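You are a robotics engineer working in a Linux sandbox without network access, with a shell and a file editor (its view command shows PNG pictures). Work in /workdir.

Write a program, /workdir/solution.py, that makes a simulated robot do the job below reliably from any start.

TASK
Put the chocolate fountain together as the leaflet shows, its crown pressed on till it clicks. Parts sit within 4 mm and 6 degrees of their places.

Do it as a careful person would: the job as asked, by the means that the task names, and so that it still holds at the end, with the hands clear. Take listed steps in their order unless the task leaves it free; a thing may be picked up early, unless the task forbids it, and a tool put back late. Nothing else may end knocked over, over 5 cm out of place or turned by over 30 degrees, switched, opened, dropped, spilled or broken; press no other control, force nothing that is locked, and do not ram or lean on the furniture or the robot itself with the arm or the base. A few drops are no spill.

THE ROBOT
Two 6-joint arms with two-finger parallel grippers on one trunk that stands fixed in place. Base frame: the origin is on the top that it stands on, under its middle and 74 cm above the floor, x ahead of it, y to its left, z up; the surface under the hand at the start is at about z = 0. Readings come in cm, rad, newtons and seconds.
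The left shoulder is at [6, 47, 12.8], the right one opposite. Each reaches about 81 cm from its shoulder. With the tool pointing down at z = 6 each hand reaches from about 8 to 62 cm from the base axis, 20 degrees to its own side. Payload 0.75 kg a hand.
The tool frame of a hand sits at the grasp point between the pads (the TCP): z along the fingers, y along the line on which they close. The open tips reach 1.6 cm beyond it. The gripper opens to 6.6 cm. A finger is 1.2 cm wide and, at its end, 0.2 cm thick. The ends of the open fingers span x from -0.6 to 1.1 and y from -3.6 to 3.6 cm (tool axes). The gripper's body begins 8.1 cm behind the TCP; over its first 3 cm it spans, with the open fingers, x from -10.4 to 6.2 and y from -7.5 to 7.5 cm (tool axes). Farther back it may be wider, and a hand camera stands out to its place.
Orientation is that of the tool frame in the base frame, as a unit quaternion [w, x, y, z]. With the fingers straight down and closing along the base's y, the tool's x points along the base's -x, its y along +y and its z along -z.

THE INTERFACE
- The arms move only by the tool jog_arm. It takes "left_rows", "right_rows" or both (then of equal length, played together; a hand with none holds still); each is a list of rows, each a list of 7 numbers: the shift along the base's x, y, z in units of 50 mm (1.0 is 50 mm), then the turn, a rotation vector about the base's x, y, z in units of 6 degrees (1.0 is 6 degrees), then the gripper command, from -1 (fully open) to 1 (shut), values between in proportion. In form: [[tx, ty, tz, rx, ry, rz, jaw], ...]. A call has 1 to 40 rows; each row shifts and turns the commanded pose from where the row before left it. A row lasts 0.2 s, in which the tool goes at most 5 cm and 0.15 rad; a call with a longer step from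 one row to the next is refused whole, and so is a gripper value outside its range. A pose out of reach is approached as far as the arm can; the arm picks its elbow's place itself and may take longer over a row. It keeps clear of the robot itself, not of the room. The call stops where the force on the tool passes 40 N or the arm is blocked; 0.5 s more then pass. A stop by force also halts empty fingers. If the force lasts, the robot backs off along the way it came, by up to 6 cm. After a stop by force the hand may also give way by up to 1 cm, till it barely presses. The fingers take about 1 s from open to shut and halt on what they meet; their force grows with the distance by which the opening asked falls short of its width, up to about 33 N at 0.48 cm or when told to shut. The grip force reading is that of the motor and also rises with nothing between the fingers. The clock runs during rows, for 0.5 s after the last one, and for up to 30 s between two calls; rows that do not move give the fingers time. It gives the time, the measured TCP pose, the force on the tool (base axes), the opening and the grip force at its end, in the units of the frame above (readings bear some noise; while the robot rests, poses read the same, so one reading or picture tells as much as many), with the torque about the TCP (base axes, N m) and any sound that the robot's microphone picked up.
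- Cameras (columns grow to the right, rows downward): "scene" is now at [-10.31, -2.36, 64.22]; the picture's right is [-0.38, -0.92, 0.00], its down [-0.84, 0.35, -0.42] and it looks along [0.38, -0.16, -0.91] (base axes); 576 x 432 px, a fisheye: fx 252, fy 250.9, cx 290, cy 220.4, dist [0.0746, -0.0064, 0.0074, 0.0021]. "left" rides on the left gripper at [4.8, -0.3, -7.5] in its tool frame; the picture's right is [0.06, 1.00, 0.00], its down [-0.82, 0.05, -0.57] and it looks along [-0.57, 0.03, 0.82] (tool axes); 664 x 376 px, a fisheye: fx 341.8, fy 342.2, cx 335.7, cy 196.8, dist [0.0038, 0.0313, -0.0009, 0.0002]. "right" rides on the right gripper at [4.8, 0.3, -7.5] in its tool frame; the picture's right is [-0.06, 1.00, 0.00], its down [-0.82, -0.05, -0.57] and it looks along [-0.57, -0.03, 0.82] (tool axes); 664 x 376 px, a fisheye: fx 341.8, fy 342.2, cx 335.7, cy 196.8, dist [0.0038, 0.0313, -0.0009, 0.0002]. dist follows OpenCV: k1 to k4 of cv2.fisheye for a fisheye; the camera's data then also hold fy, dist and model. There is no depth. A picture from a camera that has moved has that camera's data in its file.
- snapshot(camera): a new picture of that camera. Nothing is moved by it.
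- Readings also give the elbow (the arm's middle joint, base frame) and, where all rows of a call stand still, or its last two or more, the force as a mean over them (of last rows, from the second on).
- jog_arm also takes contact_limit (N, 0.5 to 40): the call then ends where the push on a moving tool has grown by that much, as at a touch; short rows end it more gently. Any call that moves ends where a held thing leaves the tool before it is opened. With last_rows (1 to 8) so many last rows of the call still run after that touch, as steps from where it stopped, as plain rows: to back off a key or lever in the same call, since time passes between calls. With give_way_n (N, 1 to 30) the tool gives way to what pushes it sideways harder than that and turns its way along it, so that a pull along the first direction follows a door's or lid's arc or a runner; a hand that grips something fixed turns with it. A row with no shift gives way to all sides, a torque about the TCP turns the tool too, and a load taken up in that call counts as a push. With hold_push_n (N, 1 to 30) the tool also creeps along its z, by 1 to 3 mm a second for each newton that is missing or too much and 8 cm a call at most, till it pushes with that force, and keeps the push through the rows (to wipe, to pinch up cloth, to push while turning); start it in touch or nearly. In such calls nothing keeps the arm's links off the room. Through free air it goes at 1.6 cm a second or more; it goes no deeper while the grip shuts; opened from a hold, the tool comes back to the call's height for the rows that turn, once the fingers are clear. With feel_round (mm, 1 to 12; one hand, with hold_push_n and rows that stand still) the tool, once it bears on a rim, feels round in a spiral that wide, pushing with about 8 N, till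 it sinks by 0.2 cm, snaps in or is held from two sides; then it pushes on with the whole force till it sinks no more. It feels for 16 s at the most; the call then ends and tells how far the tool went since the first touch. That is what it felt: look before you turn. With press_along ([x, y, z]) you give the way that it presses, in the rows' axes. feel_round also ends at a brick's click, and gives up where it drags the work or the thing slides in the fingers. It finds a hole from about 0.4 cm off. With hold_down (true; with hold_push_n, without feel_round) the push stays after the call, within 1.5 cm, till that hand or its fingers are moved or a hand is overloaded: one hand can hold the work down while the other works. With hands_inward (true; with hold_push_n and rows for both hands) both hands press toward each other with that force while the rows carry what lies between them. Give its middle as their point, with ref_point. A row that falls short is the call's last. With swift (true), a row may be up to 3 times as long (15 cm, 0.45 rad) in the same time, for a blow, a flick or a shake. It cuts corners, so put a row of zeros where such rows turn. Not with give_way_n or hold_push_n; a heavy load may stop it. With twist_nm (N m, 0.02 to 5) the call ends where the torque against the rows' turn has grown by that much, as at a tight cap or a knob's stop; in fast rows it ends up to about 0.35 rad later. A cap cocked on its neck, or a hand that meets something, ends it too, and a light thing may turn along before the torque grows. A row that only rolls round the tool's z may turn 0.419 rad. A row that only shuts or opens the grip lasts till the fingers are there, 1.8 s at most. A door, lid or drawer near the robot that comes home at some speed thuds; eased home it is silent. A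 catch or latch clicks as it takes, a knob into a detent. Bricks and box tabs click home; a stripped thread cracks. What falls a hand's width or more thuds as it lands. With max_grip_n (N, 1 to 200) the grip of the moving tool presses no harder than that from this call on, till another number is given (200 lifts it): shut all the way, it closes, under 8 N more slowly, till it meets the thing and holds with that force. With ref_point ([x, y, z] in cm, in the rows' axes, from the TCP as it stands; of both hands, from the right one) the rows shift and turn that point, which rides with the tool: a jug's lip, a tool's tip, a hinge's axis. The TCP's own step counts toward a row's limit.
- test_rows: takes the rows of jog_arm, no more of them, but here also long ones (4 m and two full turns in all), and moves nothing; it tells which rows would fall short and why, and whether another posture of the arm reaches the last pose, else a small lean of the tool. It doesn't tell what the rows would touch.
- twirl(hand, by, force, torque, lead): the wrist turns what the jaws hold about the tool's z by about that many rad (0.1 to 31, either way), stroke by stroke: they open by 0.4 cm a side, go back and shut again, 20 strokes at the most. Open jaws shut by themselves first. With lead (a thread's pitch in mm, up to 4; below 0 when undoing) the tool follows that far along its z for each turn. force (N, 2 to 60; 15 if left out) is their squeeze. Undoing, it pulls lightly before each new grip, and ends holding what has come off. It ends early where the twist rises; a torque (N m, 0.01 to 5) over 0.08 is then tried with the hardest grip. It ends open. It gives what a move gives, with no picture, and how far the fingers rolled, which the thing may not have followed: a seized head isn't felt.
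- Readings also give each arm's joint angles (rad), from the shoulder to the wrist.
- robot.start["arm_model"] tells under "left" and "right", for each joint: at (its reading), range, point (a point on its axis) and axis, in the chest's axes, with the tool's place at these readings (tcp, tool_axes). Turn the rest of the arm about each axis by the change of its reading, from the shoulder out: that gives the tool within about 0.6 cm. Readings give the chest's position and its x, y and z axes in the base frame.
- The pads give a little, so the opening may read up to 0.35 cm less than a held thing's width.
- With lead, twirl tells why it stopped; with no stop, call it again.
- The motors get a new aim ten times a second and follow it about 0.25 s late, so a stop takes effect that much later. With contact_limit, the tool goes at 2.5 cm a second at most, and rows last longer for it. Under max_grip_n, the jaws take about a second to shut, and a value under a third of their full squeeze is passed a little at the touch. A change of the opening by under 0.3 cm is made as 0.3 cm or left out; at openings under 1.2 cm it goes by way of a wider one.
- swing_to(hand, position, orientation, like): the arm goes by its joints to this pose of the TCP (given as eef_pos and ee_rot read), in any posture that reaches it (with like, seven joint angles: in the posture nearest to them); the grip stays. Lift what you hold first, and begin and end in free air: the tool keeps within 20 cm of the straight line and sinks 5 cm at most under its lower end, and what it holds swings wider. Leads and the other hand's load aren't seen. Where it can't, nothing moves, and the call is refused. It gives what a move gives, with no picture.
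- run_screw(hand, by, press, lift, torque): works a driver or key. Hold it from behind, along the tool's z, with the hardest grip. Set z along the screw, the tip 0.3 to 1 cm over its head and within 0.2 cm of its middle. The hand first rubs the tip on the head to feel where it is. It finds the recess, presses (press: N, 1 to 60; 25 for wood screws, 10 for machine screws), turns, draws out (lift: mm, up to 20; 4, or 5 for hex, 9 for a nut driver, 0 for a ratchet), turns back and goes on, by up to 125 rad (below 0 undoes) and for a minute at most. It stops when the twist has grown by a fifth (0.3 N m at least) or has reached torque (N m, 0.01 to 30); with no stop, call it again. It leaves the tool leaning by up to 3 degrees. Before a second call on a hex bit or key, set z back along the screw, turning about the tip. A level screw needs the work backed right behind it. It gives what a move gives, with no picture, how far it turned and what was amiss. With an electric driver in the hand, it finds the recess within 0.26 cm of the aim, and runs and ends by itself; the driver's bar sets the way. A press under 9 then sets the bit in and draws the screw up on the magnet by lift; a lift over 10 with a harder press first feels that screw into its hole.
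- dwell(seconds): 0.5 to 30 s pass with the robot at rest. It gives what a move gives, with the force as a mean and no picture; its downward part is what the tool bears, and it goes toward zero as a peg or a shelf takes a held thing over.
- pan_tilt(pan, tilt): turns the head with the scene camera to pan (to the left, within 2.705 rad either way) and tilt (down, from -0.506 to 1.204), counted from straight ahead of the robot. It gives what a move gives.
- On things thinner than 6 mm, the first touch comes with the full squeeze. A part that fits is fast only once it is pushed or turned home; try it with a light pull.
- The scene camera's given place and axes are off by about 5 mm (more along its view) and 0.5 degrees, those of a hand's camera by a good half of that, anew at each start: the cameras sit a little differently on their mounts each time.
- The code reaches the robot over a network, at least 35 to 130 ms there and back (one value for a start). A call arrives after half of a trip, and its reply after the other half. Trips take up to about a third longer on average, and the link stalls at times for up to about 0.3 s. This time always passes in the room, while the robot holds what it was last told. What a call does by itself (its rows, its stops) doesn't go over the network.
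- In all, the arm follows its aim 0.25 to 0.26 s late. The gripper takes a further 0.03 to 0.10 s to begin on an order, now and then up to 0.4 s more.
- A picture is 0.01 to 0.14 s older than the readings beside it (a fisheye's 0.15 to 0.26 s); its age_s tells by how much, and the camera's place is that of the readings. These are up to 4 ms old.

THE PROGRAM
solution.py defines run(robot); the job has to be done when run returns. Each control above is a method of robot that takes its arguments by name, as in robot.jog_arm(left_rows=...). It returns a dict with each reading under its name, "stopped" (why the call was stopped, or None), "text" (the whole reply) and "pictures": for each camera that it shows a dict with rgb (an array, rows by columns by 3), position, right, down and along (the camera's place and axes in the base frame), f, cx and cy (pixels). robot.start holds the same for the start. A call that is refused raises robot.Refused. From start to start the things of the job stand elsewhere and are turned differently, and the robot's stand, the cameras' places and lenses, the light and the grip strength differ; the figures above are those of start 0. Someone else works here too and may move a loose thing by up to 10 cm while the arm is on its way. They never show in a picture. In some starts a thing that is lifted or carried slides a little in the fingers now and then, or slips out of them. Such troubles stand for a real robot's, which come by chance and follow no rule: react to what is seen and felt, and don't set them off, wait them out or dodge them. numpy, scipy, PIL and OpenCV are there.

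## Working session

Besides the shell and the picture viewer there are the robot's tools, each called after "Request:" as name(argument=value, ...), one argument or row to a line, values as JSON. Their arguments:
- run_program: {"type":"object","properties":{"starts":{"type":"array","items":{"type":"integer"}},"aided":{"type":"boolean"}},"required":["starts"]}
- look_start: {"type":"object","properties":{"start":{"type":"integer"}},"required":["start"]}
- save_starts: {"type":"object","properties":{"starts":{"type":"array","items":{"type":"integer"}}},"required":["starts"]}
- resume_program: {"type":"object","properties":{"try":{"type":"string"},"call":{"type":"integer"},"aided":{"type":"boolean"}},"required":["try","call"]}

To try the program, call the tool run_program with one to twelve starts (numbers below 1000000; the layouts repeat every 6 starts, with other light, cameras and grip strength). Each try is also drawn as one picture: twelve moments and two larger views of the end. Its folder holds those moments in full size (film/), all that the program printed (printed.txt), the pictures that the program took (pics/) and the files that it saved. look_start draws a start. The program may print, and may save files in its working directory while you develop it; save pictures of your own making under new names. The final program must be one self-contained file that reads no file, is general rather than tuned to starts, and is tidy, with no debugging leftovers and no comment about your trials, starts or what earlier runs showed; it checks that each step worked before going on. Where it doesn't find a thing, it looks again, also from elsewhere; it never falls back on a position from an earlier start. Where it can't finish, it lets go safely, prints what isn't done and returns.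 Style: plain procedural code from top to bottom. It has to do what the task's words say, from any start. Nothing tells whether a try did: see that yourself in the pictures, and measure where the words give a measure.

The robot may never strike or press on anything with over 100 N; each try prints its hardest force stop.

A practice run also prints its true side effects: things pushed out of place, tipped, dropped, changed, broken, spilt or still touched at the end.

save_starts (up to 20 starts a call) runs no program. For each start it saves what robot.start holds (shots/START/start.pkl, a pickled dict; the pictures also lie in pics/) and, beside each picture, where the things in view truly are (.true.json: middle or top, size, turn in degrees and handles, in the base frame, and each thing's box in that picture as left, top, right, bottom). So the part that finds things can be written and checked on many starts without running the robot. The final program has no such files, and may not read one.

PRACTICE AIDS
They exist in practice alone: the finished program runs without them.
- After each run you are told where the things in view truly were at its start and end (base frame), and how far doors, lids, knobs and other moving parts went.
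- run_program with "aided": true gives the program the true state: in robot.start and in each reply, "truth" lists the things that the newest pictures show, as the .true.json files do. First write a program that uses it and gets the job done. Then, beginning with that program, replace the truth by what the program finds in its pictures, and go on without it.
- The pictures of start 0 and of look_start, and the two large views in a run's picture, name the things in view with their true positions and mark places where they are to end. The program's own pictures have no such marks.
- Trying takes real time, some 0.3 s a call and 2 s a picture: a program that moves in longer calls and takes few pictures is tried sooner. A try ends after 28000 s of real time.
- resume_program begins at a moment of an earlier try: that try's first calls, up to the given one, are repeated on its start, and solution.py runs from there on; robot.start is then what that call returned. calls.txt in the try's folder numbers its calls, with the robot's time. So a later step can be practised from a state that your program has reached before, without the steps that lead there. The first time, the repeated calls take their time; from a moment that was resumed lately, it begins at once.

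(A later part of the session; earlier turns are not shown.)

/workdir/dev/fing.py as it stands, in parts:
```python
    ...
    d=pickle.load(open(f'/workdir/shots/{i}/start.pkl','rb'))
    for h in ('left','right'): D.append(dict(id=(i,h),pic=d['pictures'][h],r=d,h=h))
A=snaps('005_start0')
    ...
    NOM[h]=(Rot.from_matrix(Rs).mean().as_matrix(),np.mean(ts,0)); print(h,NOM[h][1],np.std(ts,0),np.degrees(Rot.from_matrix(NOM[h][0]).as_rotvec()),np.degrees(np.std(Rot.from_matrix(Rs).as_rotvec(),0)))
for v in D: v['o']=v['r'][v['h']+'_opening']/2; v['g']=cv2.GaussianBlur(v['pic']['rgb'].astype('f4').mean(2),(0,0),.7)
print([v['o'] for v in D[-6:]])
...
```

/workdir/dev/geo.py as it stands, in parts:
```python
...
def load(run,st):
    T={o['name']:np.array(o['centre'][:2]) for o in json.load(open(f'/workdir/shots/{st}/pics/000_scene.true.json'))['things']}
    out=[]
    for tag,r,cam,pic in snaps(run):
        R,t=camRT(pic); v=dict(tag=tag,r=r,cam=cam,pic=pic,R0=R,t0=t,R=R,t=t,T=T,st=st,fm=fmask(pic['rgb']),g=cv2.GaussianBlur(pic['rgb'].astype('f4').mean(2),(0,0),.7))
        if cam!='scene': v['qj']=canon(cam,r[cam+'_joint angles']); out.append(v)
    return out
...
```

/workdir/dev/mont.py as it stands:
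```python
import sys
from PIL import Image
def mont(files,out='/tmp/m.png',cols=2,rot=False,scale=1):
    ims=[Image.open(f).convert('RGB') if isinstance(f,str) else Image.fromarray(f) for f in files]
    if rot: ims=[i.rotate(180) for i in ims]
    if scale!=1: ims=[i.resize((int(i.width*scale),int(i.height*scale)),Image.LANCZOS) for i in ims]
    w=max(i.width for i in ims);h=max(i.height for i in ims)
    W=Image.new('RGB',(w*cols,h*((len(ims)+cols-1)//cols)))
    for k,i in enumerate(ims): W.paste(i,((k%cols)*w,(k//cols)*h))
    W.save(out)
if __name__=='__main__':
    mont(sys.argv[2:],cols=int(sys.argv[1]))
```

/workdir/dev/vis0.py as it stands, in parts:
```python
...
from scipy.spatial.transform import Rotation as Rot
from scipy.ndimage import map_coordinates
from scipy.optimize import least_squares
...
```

```bash
mkdir -p /workdir/dev/src; cd /workdir/dev/src; cat > a_head.py <<'EOF'
"""Puts the chocolate fountain together: basin, column, auger, large, medium and small tier, crown.

The parts are round, so their rims are fitted to the edges in the pictures. One Kalman filter holds
the poses of the parts together with the errors of the joints and of the cameras' mounts. All moves
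are planned in true coordinates and turned into the motors' coordinates with that filter.
Lengths are in cm, poses are 4 x 4 matrices, and a part's origin is the middle of its underside.
"""
import itertools
import time
from types import SimpleNamespace

import cv2
import numpy as np
from scipy.ndimage import map_coordinates
from scipy.spatial.transform import Rotation

DEG = np.pi / 180
HANDS = ("left", "right")

# solid: rings (bottom, top, inner radius, outer radius) that make up the part.
# rims: circles (radius, height, +1 if brighter inside and -1 if darker, 1 if it always shows well).
SHAPES = {
    "base": dict(
        solid=[(0, 0.8, 0, 7.9), (0.8, 4, 0, 7.2), (4, 7, 0, 6.6), (7, 9.4, 0, 1.2)],
        rims=[(6.6, 7, 1, 1), (1.2, 9.4, -1, 0), (1.2, 7, -1, 0)]),
    "basin": dict(
        solid=[(0, 0.4, 1.24, 6.5), (0.4, 2.3, 2.5, 2.8), (0.4, 2, 6.8, 8.2), (2, 3.4, 8.4, 9.6)],
        rims=[(9.62, 3.4, 1, 1), (1.24, 0.4, -1, 1), (2.55, 2.4, -1, 0), (2.4, 0.4, 1, 0), (2.8, 2.4, 1, 0)]),
    "column": dict(
        solid=[(0, 6.1, 1.3, 2.35), (6.1, 9.9, 1.3, 2.1), (9.9, 13.3, 1.3, 1.85), (13.3, 16.6, 1.3, 1.58)],
        rims=[(1.58, 16.6, 1, 1), (1.3, 16.6, -1, 1), (1.85, 13.3, 1, 0), (2.1, 9.9, 1, 0), (2.35, 6.1, 1, 0)]),
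    "auger": dict(
        solid=[(0, 3.2, 0, 0.45), (3.2, 14.8, 0, 1.2), (14.8, 18.4, 0, 0.45)],
        rims=[(0.45, 18.4, 1, 0), (0.45, 0, 1, 0)]),
    "large tier": dict(
        solid=[(0, 1.5, 5.5, 7), (1.5, 3, 2.6, 5.5), (3, 4.6, 2.13, 2.5)],
        rims=[(2.13, 4.6, -1, 1), (2.5, 4.6, 1, 0)]),
    "medium tier": dict(
        solid=[(0, 1.3, 4.4, 5.6), (1.3, 2.6, 2.3, 4.5), (2.6, 4.2, 1.87, 2.25)],
        rims=[(1.87, 4.2, -1, 1), (2.25, 4.2, 1, 0)]),
    "small tier": dict(
        solid=[(0, 1.1, 3.3, 4.3), (1.1, 2.2, 2.1, 3.5), (2.2, 3.8, 1.62, 2)],
        rims=[(1.62, 3.8, -1, 1), (2, 3.8, 1, 0)]),
    "crown": dict(
        solid=[(0, 1.1, 1.6, 2), (1.1, 1.4, 1.27, 2.3), (1.4, 2.7, 2.3, 2.6)],
        rims=[(2.6, 2.7, 1, 1), (1.27, 1.4, -1, 1), (2.3, 2.7, -1, 0)]),
}
HOLDER = (0, 2.8, 0, 5.3)
AUGER_FOOT = 0.6
LEAFLET = (42, 19.3, 26.5)

# Outline of a finger as its hand's camera sees it, in the tool frame; y counts from its inner face.
FINGER = np.array([[-2.255, 0.488, -4.678], [-0.13, -0.079, 1.478], [0.796, 0.003, 1.696], [1.763, 2.008, -3.057]])
FULL_OPENING = 6.6
JOINT_LOW = np.array([-1.2, -1.7, 0.45, -2.9, 0.25, -3.0])
JOINT_HIGH = np.array([1.3, 1.17, 2.95, 2.9, 2.15, 3.0])
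JOINT_PLAY = np.array([0.2, 0.12, 0.12, 0.15, 0.15, 0.15]) * DEG


class Trouble(Exception):
    """A step that did not work."""


W = SimpleNamespace()


# ---------------------------------------------------------------- geometry

def turn(vector):
    return cv2.Rodrigues(np.asarray(vector, float))[0]


def turn_vector(matrix):
    return Rotation.from_matrix(matrix).as_rotvec()


def pose(position, rotation=None):
    result = np.eye(4)
    result[:3, 3] = position
    if rotation is not None:
        result[:3, :3] = rotation
    return result


def place(frame, points):
    return np.asarray(points, float) @ frame[:3, :3].T + frame[:3, 3]


def raised(frame, by):
    return pose([0, 0, by]) @ frame


def length(vectors):
    return np.linalg.norm(vectors, axis=-1)


def attitude(heading, lean):
    """The fingers lean by `lean` degrees from straight down toward `heading`, the camera above them."""
    return turn([0, 0, heading * DEG]) @ turn([0, -lean * DEG, 0]) @ np.diag([1.0, -1, -1])


def heading_of(frame):
    return np.arctan2(frame[0, 1], -frame[1, 1]) / DEG % 360


def side(hand):
    return 1 if hand == "left" else -1


def shoulder(hand):
    return np.array([6, 47 * side(hand), 12.8])


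def forward(hand, q):
    """The tool's pose and the elbow's place for six joint angles."""
    upper = turn([0, 0, q[0]]) @ turn([0, q[1], 0])
    fore = upper @ turn([0, q[2], 0])
    tool = fore @ turn([0, 0, q[3]]) @ turn([0, q[4], 0]) @ turn([0, 0, q[5]])
    elbow = shoulder(hand) + upper @ [6, 0, 30]
    return pose(elbow + 30 * fore[:, 2] + 20 * tool[:, 2], tool), elbow


def inverse(hand, tool):
    """Joint angles, elbow up, for a pose of the tool; beyond its reach the arm is stretched."""
    wrist = tool[:3, 3] - 20 * tool[:3, 2] - shoulder(hand)
    reach, upper, crook = length(wrist), np.hypot(6, 30), np.arctan2(6, 30)
    q0 = np.arctan2(wrist[1], wrist[0])
    q1 = (np.arctan2(length(wrist[:2]), wrist[2]) - crook
          - np.arccos(np.clip((upper ** 2 + reach ** 2 - 900) / (2 * upper * reach), -1, 1)))
    q2 = np.pi + crook - np.arccos(np.clip((upper ** 2 + 900 - reach ** 2) / (60 * upper), -1, 1))
    rest = (turn([0, 0, q0]) @ turn([0, q1 + q2, 0])).T @ tool[:3, :3]
    return np.array([q0, q1, q2, np.arctan2(rest[1, 2], rest[0, 2]),
                     np.arccos(np.clip(rest[2, 2], -1, 1)), np.arctan2(rest[2, 1], -rest[2, 0])])


# ---------------------------------------------------------------- the filter's state

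def read_pose(hand):
    w, x, y, z = W.read[hand + "_ee_rot"]
    return pose(W.read[hand + "_eef_pos"], Rotation.from_quat([x, y, z, w]).as_matrix())


def given_pose(picture):
    u, _, vt = np.linalg.svd(np.array([picture["right"], picture["down"], picture["along"]], float).T)
    return pose(picture["position"], u @ vt)


def note(reply):
    W.read = reply
    W.joints = {hand: inverse(hand, read_pose(hand)) for hand in HANDS}
    return reply


def begin(robot):
    W.robot = robot
    note(robot.start)
    spreads = {"scene": [0.6 * DEG] * 3 + [0.6] * 3}
    for hand in HANDS:
        spreads[hand] = [0.3 * DEG] * 3 + [0.3] * 3
        spreads[hand, "offset"] = np.array([2.5, 1.5, 1.5, 4, 3, 3]) * DEG
        spreads[hand, "play"] = JOINT_PLAY
    for name in SHAPES:
        spreads[name] = np.ones(5)
    ends = np.cumsum([len(spread) for spread in spreads.values()])
    W.at = {key: np.arange(end - len(spreads[key]), end) for key, end in zip(spreads, ends)}
    W.x = np.zeros(ends[-1])
    W.cov = np.diag(np.concatenate(list(spreads.values())) ** 2)
    W.mount = {hand: np.linalg.inv(read_pose(hand)) @ given_pose(robot.start["pictures"][hand]) for hand in HANDS}
    W.seen_joints = dict(W.joints)
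    W.jaw = {hand: -1.0 for hand in HANDS}
    W.known, W.built, W.held, W.furniture = set(), [], {}, {}


def joint_error(hand, x):
    return x[W.at[hand, "offset"]] + x[W.at[hand, "play"]]


def hand_pose(hand, x=None):
    return forward(hand, W.joints[hand] + joint_error(hand, W.x if x is None else x))[0]


def camera_pose(view, x):
    error = x[W.at[view.camera]]
    nominal = given_pose(view.picture) if view.camera == "scene" else hand_pose(view.camera, x) @ W.mount[view.camera]
    return nominal @ pose(error[3:], turn(error[:3]))


def part_pose(name, x=None):
    state = (W.x if x is None else x)[W.at[name]]
    own = pose(state[:3], turn([state[3], state[4], 0]))
    if name in W.held:
        hand, frame = W.held[name]
        return hand_pose(hand, x) @ frame @ own
    return own


def spot(name):
    return part_pose(name)[:3, 3]


def tilt_of(name):
    return np.arccos(min(1, part_pose(name)[2, 2])) / DEG


def set_part(name, position, across, up, tilt, axis=(0, 0, 1)):
    """Starts a part's estimate anew, with these spreads (cm, cm, degrees)."""
    at = W.at[name]
    W.x[at] = [*position, -np.arcsin(axis[1]), np.arcsin(axis[0])]
    W.cov[at, :] = W.cov[:, at] = 0
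    W.cov[at, at] = np.array([across, across, up, tilt * DEG, tilt * DEG]) ** 2
    W.known.add(name)


def loosen(name, across, up, tilt):
    at = W.at[name]
    W.cov[at, at] += np.array([across, across, up, tilt * DEG, tilt * DEG]) ** 2


def age_play():
    """The play in the joints is known the less, the farther they have moved since the last picture."""
    for hand in HANDS:
        keep = 0.95 * np.exp(-np.abs(W.joints[hand] - W.seen_joints[hand]).sum() / 0.6)
        at = W.at[hand, "play"]
        W.x[at] *= keep
        W.cov[at, :] *= keep
        W.cov[:, at] *= keep
        W.cov[at, at] += (1 - keep ** 2) * JOINT_PLAY ** 2
    W.seen_joints = dict(W.joints)


EOF
cat > b_see.py <<'EOF'
# ---------------------------------------------------------------- seeing

def project(picture, camera, points):
    local = (points - camera[:3, 3]) @ camera[:3, :3]
    off_axis = length(local[..., :2]) + 1e-12
    angle = np.arctan2(off_axis, local[..., 2])
    bent = angle * np.polyval([*picture["dist"][::-1], 1], angle ** 2) / off_axis
    return local[..., :2] * bent[..., None] * [picture["f"], picture["fy"]] + [picture["cx"], picture["cy"]]


def sample(image, pixels):
    return map_coordinates(image, [pixels[..., 1], pixels[..., 0]], order=1, mode="nearest")


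def take_view(camera):
    time.sleep(0.2)
    picture = W.robot.snapshot(camera=camera)["pictures"][camera]
    age_play()
    grey = picture["rgb"].astype(np.float32).mean(axis=2)
    grey *= 110 / np.clip(grey.mean(), 60, 160)
    soft = cv2.GaussianBlur(grey, (0, 0), 1.3)
    slope = np.dstack([cv2.Sobel(soft, cv2.CV_32F, 1, 0), cv2.Sobel(soft, cv2.CV_32F, 0, 1)]) / 8
    view = SimpleNamespace(camera=camera, picture=picture, grey=cv2.GaussianBlur(grey, (0, 0), 0.7), slope=slope)
    view.blocked = np.zeros(grey.shape, np.uint8)
    if camera != "scene":
        for sign in (-1, 1):
            corners = finger_corners(camera, sign)
            corners[0] += 0.1 * (corners[0] - corners[1])
            corners[3] += 0.1 * (corners[2] - corners[3])
            outline = project(picture, camera_pose(view, W.x), place(hand_pose(camera), corners))
            far = [[2000 * sign, outline[3, 1]], [2000 * sign, 2000], [outline[0, 0], 2000]]
            cv2.fillPoly(view.blocked, [np.vstack([outline, far]).round().astype(np.int32)], 1)
        view.blocked = cv2.dilate(view.blocked, np.ones((9, 9), np.uint8))
    return view


def finger_corners(hand, sign):
    return (FINGER + [0, W.read[hand + "_opening"] / 2, 0]) * [1, sign, 1]


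def hidden(points, eye, skip):
    """Which of the points lie behind a part, seen from `eye`."""
    result = np.zeros(len(points), bool)
    for name in W.known - skip:
        back = np.linalg.inv(part_pose(name))
        start = place(back, points)
        ray = place(back, eye) - start
        ray[np.abs(ray[:, 2]) < 1e-6, 2] = 1e-6
        nearest = -(start[:, :2] * ray[:, :2]).sum(axis=1) / (length(ray[:, :2]) ** 2 + 1e-9)
        for low, high, inner, outer in SHAPES[name]["solid"]:
            ends = np.sort(np.clip((np.array([[low + 0.05], [high - 0.05]]) - start[:, 2]) / ray[:, 2], 0, 1), axis=0)
            first, last, least = (length(start[:, :2] + s[:, None] * ray[:, :2]) for s in (*ends, np.clip(nearest, *ends)))
            result |= (ends[1] > ends[0]) & (np.maximum(first, last) > inner + 0.04) & (least < outer - 0.04)
    return result


def part_lines(name, eye, focal):
    """Yields a part's edges as points, tangents and outward directions in its own frame."""
    for radius, height, sign, sure in SHAPES[name]["rims"]:
        count = int(np.clip(2 * radius * focal / length(eye - [0, 0, height]), 16, 120))
        angle = np.arange(count) * 2 * np.pi / count
        out = np.stack([np.cos(angle), np.sin(angle), 0 * angle], axis=1)
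        yield radius * out + [0, 0, height], np.cross([0, 0, 1], out), out, sign, sure
    if name == "auger":
        radius = SHAPES[name]["rims"][0][0]
        graze = np.arccos(min(1, radius / length(eye[:2])))
        for angle in np.arctan2(eye[1], eye[0]) + np.array([-graze, graze]):
            for low, high, sure in ((0.2, 3, 1), (3.4, 14.8, 0), (15.4, 18.2, 1)):
                heights = np.arange(low, high, 0.2)
                out = np.tile([np.cos(angle), np.sin(angle), 0], (len(heights), 1))
                up = np.tile([0, 0, 1.0], (len(heights), 1))
                yield radius * out + heights[:, None] * up, up, out, 1, sure


def finger_lines(hand):
    for sign in (-1, 1):
        corners = finger_corners(hand, sign)
        for k, count in enumerate((30, 5, 25)):
            along = np.tile(corners[k + 1] - corners[k], (count, 1))
            share = np.linspace(0.25, 0.75, count) if k == 1 else np.linspace(0.05, 0.95, count)
            out = np.tile([0.5 * k, -sign * (k < 2), k / 2], (count, 1))
            yield corners[k] + share[:, None] * along, along, out, -1, 1


def frame_of(view, name, x):
    return hand_pose(view.camera, x) if name == "fingers" else part_pose(name, x)


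def expected_edges(view, name, x):
    """The points of a part's (or the fingers') edges that should show in the picture, or None."""
    camera, frame = camera_pose(view, x), frame_of(view, name, x)
    eye = place(np.linalg.inv(frame), camera[:3, 3])
    lines = list(finger_lines(view.camera) if name == "fingers" else part_lines(name, eye, view.picture["f"]))
    points, along, out = (np.vstack([line[k] for line in lines]) for k in range(3))
    line = np.repeat(np.arange(len(lines)), [len(one[0]) for one in lines])
    sign, sure = (np.array([one[k] for one in lines])[line] for k in (3, 4))
    pixels, ahead, outside = (project(view.picture, camera, place(frame, points + 0.01 * step)) for step in (0, along, out))
    normal = (ahead - pixels)[:, ::-1] * [1, -1]
    normal *= np.sign(((outside - pixels) * normal).sum(axis=1))[:, None] / (length(normal)[:, None] + 1e-12)
    keep = ((pixels > 4) & (pixels < np.array(view.grey.shape[::-1]) - 5)).all(axis=1)
    if name != "fingers":
        keep[keep] = view.blocked[pixels[keep, 1].astype(int), pixels[keep, 0].astype(int)] == 0
        keep[keep] = ~hidden(place(frame, points[keep]), camera[:3, 3], {name} & {"auger"})
    if keep.sum() < 10:
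        return None
    return SimpleNamespace(name=name, points=points[keep], normal=normal[keep], line=line[keep], sign=sign[keep],
                           sure=sure[keep] > 0, scale=view.picture["f"] / length(eye - points[keep]).mean())


def pixels_and_slopes(view, edges, x):
    """Where the edge points fall in the picture, and how that changes with the state."""
    def pixels(state):
        return project(view.picture, camera_pose(view, state), place(frame_of(view, edges.name, state), edges.points))
    keys = {view.camera} | ({edges.name} & set(SHAPES))
    for hand in HANDS:
        holds = edges.name == "fingers" and view.camera == hand or W.held.get(edges.name, [None])[0] == hand
        if holds != (view.camera == hand):
            keys |= {(hand, "offset"), (hand, "play")}
    here = pixels(x)
    slopes = np.zeros((*here.shape, len(x)))
    for k in np.concatenate([W.at[key] for key in keys]):
        slopes[..., k] = (pixels(x + 1e-5 * np.eye(len(x))[k]) - here) / 1e-5
    return here, slopes


def seek(view, name, x, root):
    """Searches a part along the three ways in which its picture is least certain.

    The state is x plus root times unit noise. Gives the narrowed x and root, or None if it isn't there."""
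    edges = expected_edges(view, name, x)
    if edges is None:
        return None
    pixels, slopes = pixels_and_slopes(view, edges, x)
    moves = slopes @ root
    _, sizes, ways = np.linalg.svd(np.einsum("nk,nkj->nj", edges.normal, moves), full_matrices=False)
    ways, sizes = ways[:3], sizes[:3] / np.sqrt(len(pixels))
    steps = np.maximum(0.8 / np.maximum(sizes, 1e-3), 0.1)
    grid = np.array(list(itertools.product(*(step * np.arange(-int(3.6 / step), int(3.6 / step) + 1) for step in steps))))
    grid = grid[length(grid) < 4.2]
    every = slice(None, None, 1 + len(pixels) // 120)
    shifts, weight = (moves @ ways.T)[every], np.where(edges.sure, 1, 0.4)[every]
    inward = (-edges.normal * edges.sign[:, None])[every]
    scores = []
    for chunk in np.array_split(grid, 1 + len(grid) // 4000):
        where = np.rint(pixels[every] + np.einsum("nkj,gj->gnk", shifts, chunk)).astype(int)
        u, v = (np.clip(where[..., k], 0, view.grey.shape[1 - k] - 1) for k in (0, 1))
        slope = view.slope[v, u]
        match = np.tanh((slope * inward).sum(axis=2) / 8) * (slope * inward).sum(axis=2) ** 2 / (length(slope) ** 2 + 1)
        scores.append(match @ weight / weight.sum())
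    scores = np.concatenate(scores)
    best = np.argmax(scores - 0.004 * length(grid) ** 2)
    if scores[best] < 0.2:
        return None
    shrink = 1 - np.minimum(1, steps)
    return x + root @ ways.T @ grid[best], root - (root @ ways.T * shrink) @ ways


def nearest_edge(view, edges, pixels, reach):
    """How far along its normal each point is from the strongest edge near it, and whether there is one."""
    along = np.arange(-reach - 1, reach + 1.01, 0.5)
    grey = sample(view.grey, pixels[:, None] + along[:, None] * edges.normal[:, None])
    drop, along = (grey[:, :-2] - grey[:, 2:]) * edges.sign[:, None], along[1:-1]
    peak = np.clip((drop * np.exp(-0.5 * (along / reach) ** 2)).argmax(axis=1), 1, len(along) - 2)
    before, top, after = (drop[np.arange(len(peak)), peak + k] for k in (-1, 0, 1))
    fine = np.clip(0.5 * (before - after) / np.minimum(before - 2 * top + after, -1e-6), -1, 1)
    return along[peak] + 0.5 * fine, top > 6


def fit_edges(view, names, x, root):
    """Pulls the state onto the picture's edges. Gives it, its covariance and each part's share of matched points."""
    size = len(x)
    noise = np.linalg.solve(root, x - W.x)
    for reach in (4, 3, 2, 1.5):
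        x = W.x + root @ noise
        found = []
        for edges in filter(None, (expected_edges(view, name, x) for name in names)):
            pixels, slopes = pixels_and_slopes(view, edges, x)
            found.append((edges, np.einsum("nk,nkj->nj", edges.normal, slopes) @ root, *nearest_edge(view, edges, pixels, reach)))
        if not found:
            return W.x, W.cov, {}
        # Each line may be off as a whole, by blur, light or its model: three more unknowns for each.
        biases = []
        for edges, *_ in found:
            modes = np.column_stack([np.full(len(edges.line), np.hypot(0.25, 0.012 * edges.scale)), 0.12 * edges.normal])
            biases.append(np.hstack([modes * (edges.line == line)[:, None] for line in np.unique(edges.line)]))
        slopes = np.hstack([np.vstack([one[1] for one in found]), block_diag(*biases)])
        gaps, shows = (np.concatenate([one[k] for one in found]) for k in (2, 3))
        step = np.zeros(slopes.shape[1])
        for _ in range(6):
            weight = shows / (1 + ((gaps - slopes @ step) / (0.3 * reach)) ** 2) / 0.35 ** 2
            information = slopes.T @ (slopes * weight[:, None]) + np.eye(len(step))
            step = np.linalg.solve(information, slopes.T @ (weight * gaps) - np.pad(noise, (0, len(step) - size)))
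        noise = noise + step[:size]
    matched = np.split(shows & (np.abs(gaps - slopes @ step) < 0.7), np.cumsum([len(one[2]) for one in found])[:-1])
    shares = {one[0].name: np.average(good, weights=np.where(one[0].sure, 1, 0.15)) for one, good in zip(found, matched)}
    return W.x + root @ noise, root @ np.linalg.inv(information)[:size, :size] @ root.T, shares


def update(view, first=(), fingers=False):
    """Corrects the state from a picture. Gives the names of the parts that it shows where they are expected."""
    root = np.linalg.cholesky(W.cov + 1e-12 * np.eye(len(W.x)))
    names = ["fingers"] * fingers + [name for name in dict.fromkeys([*first, *SHAPES]) if name in W.known]
    x, narrowed, seen = W.x, root, []
    for name in names:
        result = seek(view, name, x, narrowed)
        if result:
            x, narrowed = result
            seen.append(name)
    while seen:
        fitted, cov, shares = fit_edges(view, seen, x, root)
        good = [name for name in seen if shares.get(name, 0) > 0.42]
        if good == seen:
            W.x, W.cov = fitted, cov
            break
        seen = good
    return seen


def look(camera, *first, fingers=False):
    return update(take_view(camera), first, fingers)


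# ---------------------------------------------------------------- finding things on the table

CELL = 0.25
GRID = np.stack(np.meshgrid(np.arange(-20, 62, CELL), np.arange(-56, 56, CELL), indexing="ij"), axis=-1)


def table_scores(view, names):
    """For each part a map of how well it would match the picture, standing at each cell of the table."""
    camera = camera_pose(view, W.x)
    rgb = cv2.GaussianBlur(view.picture["rgb"].astype(np.float32), (0, 0), 0.8) + 4

    def flat(image, height):
        points = np.dstack([GRID, np.full(GRID.shape[:2], height)])
        pixels = project(view.picture, camera, points).astype(np.float32)
        return cv2.remap(image, pixels[..., 0], pixels[..., 1], cv2.INTER_LINEAR)

    def offsets(radius):
        span = CELL * np.arange(-int(radius / CELL) - 2, int(radius / CELL) + 3)
        return np.stack(np.meshgrid(span, span, indexing="ij"), axis=-1)

    def band(image, height, inner, outer):
        distance = length(offsets(outer))
        kernel = ((distance >= inner) & (distance <= outer)).astype(np.float32)
        return cv2.filter2D(flat(image, height), -1, kernel / kernel.sum())

    def rim(radius, height, sign):
        slope = np.stack(np.gradient(flat(view.grey, height)), axis=-1)
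        slope /= np.hypot(length(slope), 10)[..., None]
        out = offsets(radius)
        ring = np.exp(-0.5 * ((length(out) - radius) / 0.15) ** 2)
        kernel = -sign * out / radius * (ring / ring.sum())[..., None]
        return sum(cv2.filter2D(slope[..., k], -1, kernel[..., k]) for k in (0, 1))

    # The parts are grey or white, the table is tinted.
    tint = (rgb[..., 0] - rgb[..., 2]) / rgb.sum(axis=2)
    middle = (np.abs(GRID - [22, 0]) < [20, 35]).all(axis=-1)
    plain = np.clip(1.3 - 1.5 * tint / max(0.05, np.percentile(flat(tint, 0)[middle], 70)), 0, 1).astype(np.float32)
    light = plain * np.clip((view.grey - 50) / 50, 0, 1)
    dark = np.clip((75 - view.grey) / 35, 0, 1)
    scores = {}
    for name in names:
        rims, outer = SHAPES[name]["rims"], max(ring[3] for ring in SHAPES[name]["solid"])
        if name == "base":
            terms = [rim(*rims[0][:3]), band(light, 7, 2.5, 6), band(dark, 8.2, 0, 1)]
        elif name == "basin":
            terms = [rim(*rims[0][:3]), rim(*rims[1][:3]), band(light, 2, 3, 8.5)]
        elif name == "column":
            terms = [rim(*rims[1][:3]), band(dark, 16.6, 0, 1), band(light, 16.6, 1.3, 1.6),
                     1 - np.mean([band(light, height, 2.9, 3.9) for height in (4, 10)], axis=0),
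                     np.mean([rim(radius - 0.3, height, -1) + rim(radius, height, 1) for radius, height, *_ in rims[2:]], axis=0) * 3]
        elif name == "auger":
            core = [band(light, height, 0, 0.4) for height in np.arange(5, 18.6, 1.5)]
            around = np.mean([band(light, height, 2, 3) for height in (5, 9, 13, 17)], axis=0)
            ends = 1 - (band(light, 21, 0, 0.5) + band(plain, 1, 1.5, 3)) / 2
            terms = [np.mean(core, axis=0), np.min(core, axis=0), 1.3 - 1.5 * around, ends]
        elif name == "crown":
            terms = [rim(*rims[0][:3]), rim(*rims[1][:3]), band(light, 2.2, 1.6, 2.5), 1 - band(light, 2, 3.2, 4.2)]
        else:
            terms = [rim(*rims[0][:3]), band(light, 1.5, outer - 2.2, outer - 1.2), band(light, 2.5, 2.6, outer - 1.2),
                     1 - band(light, 0, outer + 0.4, outer + 1.4)]
        scores[name] = np.mean(terms, axis=0) - 0.3 * (1 - np.min(terms, axis=0)) + 0.1
    return scores


EOF
sed -i 's/^from scipy.ndimage import map_coordinates/from scipy.linalg import block_diag\nfrom scipy.ndimage import map_coordinates/' a_head.py
cd ..; cat > off.py <<'EOF'
import pickle,json,sys,glob
for f in sorted(glob.glob('/workdir/dev/src/[a-e]_*.py')): exec(open(f).read())
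from mont import mont
np.set_printoptions(precision=2, suppress=True, linewidth=200)
time.sleep=lambda s:None
TN={'base':'fountain base','basin':'fountain basin','column':'fountain column','crown':'fountain crown'}
class Fake:
    def __init__(s,start): s.start=start; s.pics=start['pictures']
    def snapshot(s,camera): return {'pictures':{camera:s.pics[camera]}}
def truth(st): 
    T={o['name']:np.array(o['centre']) for o in json.load(open(f'/workdir/shots/{st%6}/pics/000_scene.true.json'))['things']}
    return {n:T[TN.get(n,n)] for n in list(SHAPES)+['leaflet']}
EOF
cat > t1.py <<'EOF'
exec(open('off.py').read())
for st in range(20):
    begin(Fake(pickle.load(open(f'/workdir/shots/{st}/start.pkl','rb')))); t0=time.time()
    v=take_view('scene'); sc=table_scores(v,SHAPES); T=truth(st); out=[]
    for n,s in sc.items():
        near=length(GRID-T[n][:2])<2.5; k=np.argmax(np.where(near,s,-9)); e=length(GRID.reshape(-1,2)[k]-T[n][:2])
        far=length(GRID-T[n][:2])>4; j=np.argmax(np.where(far,s,-9))
        out.append('%s %.2f/%.2f %.1f'%(n[:3],s.ravel()[k],s.ravel()[j],e))
    print(st,' | '.join(out),round(time.time()-t0,1))
EOF
python3 t1.py
```

```text
0 bas 0.99/0.59 0.8 | bas 0.90/0.42 0.5 | col 0.71/0.46 0.4 | aug 1.02/0.84 0.1 | lar 0.96/0.73 1.1 | med 1.03/0.72 1.0 | sma 0.86/0.84 1.3 | cro 0.81/0.36 0.8 1.0
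1 bas 1.00/0.56 1.1 | bas 0.89/0.44 1.1 | col 0.80/0.56 1.3 | aug 1.05/0.76 1.2 | lar 0.98/0.73 0.9 | med 1.03/0.72 1.2 | sma 0.94/0.79 0.9 | cro 0.89/0.49 1.1 0.9
2 bas 0.93/0.60 0.5 | bas 0.90/0.46 0.2 | col 0.75/0.50 0.4 | aug 0.59/0.76 1.7 | lar 0.96/0.67 0.4 | med 1.04/0.68 0.4 | sma 0.96/0.77 0.4 | cro 0.82/0.47 0.4 0.9
3 bas 1.00/0.61 0.7 | bas 0.92/0.44 0.9 | col 0.79/0.50 0.8 | aug 1.03/0.72 0.6 | lar 0.99/0.73 1.2 | med 1.04/0.65 1.0 | sma 0.95/0.76 1.1 | cro 0.93/0.46 1.0 0.9
4 bas 1.01/0.59 0.5 | bas 0.87/0.39 0.2 | col 0.69/0.56 0.5 | aug 1.04/0.73 0.4 | lar 0.97/0.73 0.8 | med 1.03/0.67 0.7 | sma 0.87/0.82 0.7 | cro 0.93/0.43 0.7 0.9
5 bas 1.00/0.60 0.2 | bas 0.91/0.45 0.6 | col 0.73/0.58 0.4 | aug 1.05/0.74 0.4 | lar 0.98/0.73 0.5 | med 1.06/0.65 0.4 | sma 0.99/0.80 0.4 | cro 0.78/0.45 0.4 0.9
6 bas 0.93/0.59 0.7 | bas 0.91/0.43 1.2 | col 0.65/0.54 0.8 | aug 0.49/0.84 1.9 | lar 0.96/0.68 0.3 | med 1.00/0.70 0.5 | sma 0.87/0.83 0.8 | cro 0.64/0.41 0.4 0.8
7 bas 0.99/0.60 0.1 | bas 0.77/0.49 0.4 | col 0.81/0.53 0.6 | aug 1.04/0.76 0.5 | lar 0.98/0.74 0.8 | med 1.04/0.63 0.4 | sma 0.95/0.71 0.6 | cro 0.90/0.46 0.5 0.9
8 bas 0.96/0.56 0.2 | bas 0.93/0.48 0.2 | col 0.76/0.53 0.2 | aug 1.05/0.75 0.6 | lar 0.96/0.70 0.6 | med 1.04/0.73 0.2 | sma 0.92/0.80 0.2 | cro 0.88/0.47 0.2 0.8
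9 bas 1.00/0.59 0.3 | bas 0.95/0.44 0.2 | col 0.83/0.50 0.3 | aug 1.04/0.78 0.2 | lar 0.99/0.73 0.2 | med 1.05/0.67 0.3 | sma 0.92/0.79 0.2 | cro 0.91/0.49 0.3 0.9
10 bas 0.97/0.64 0.5 | bas 0.68/0.41 0.8 | col 0.79/0.51 1.0 | aug 1.01/0.70 1.9 | lar 0.99/0.73 0.5 | med 1.04/0.64 0.5 | sma 0.93/0.72 0.4 | cro 0.91/0.52 0.3 0.9
11 bas 0.95/0.59 0.2 | bas 0.90/0.43 0.2 | col 0.76/0.52 0.2 | aug 0.51/0.86 2.3 | lar 0.97/0.69 0.4 | med 1.01/0.70 0.3 | sma 0.95/0.80 0.3 | cro 0.73/0.53 0.4 0.9
12 bas 1.00/0.61 1.2 | bas 0.90/0.43 1.2 | col 0.68/0.51 1.2 | aug 0.97/0.95 0.9 | lar 0.95/0.73 1.6 | med 1.01/0.70 1.3 | sma 0.85/0.83 1.5 | cro 0.74/0.42 1.4 0.9
13 bas 0.97/0.58 1.3 | bas 0.74/0.43 1.6 | col 0.80/0.52 1.6 | aug 1.04/0.74 1.3 | lar 0.94/0.73 1.1 | med 1.03/0.69 1.2 | sma 0.91/0.75 1.2 | cro 0.90/0.47 1.2 0.9
14 bas 1.00/0.62 0.4 | bas 0.75/0.44 0.2 | col 0.81/0.48 0.8 | aug 1.04/0.78 0.5 | lar 0.98/0.72 0.7 | med 1.02/0.65 0.2 | sma 0.92/0.76 0.7 | cro 0.87/0.48 0.4 0.9
15 bas 1.00/0.57 0.3 | bas 0.91/0.46 0.2 | col 0.74/0.51 0.2 | aug 1.03/0.80 0.2 | lar 0.96/0.72 0.5 | med 1.02/0.70 0.3 | sma 0.91/0.80 0.4 | cro 0.91/0.48 0.3 0.8
16 bas 0.96/0.63 0.5 | bas 0.88/0.41 0.4 | col 0.81/0.50 0.4 | aug 1.03/0.74 0.5 | lar 0.99/0.69 0.3 | med 1.05/0.66 0.3 | sma 0.88/0.78 0.5 | cro 0.90/0.41 0.5 0.8
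17 bas 1.00/0.62 0.1 | bas 0.89/0.43 0.0 | col 0.79/0.55 0.1 | aug 1.04/0.72 0.2 | lar 0.99/0.74 0.2 | med 1.05/0.65 0.3 | sma 0.97/0.78 0.3 | cro 0.83/0.42 0.3 0.8
18 bas 1.00/0.66 0.4 | bas 0.90/0.44 0.4 | col 0.81/0.51 0.4 | aug 1.04/0.83 0.4 | lar 0.96/0.73 0.4 | med 1.03/0.63 0.3 | sma 0.85/0.76 0.5 | cro 0.78/0.41 0.3 0.9
19 bas 0.99/0.58 0.9 | bas 0.88/0.43 1.2 | col 0.78/0.52 1.0 | aug 1.03/0.79 1.3 | lar 0.97/0.73 0.7 | med 1.03/0.71 0.6 | sma 0.93/0.80 0.7 | cro 0.90/0.44 0.9 0.9
```

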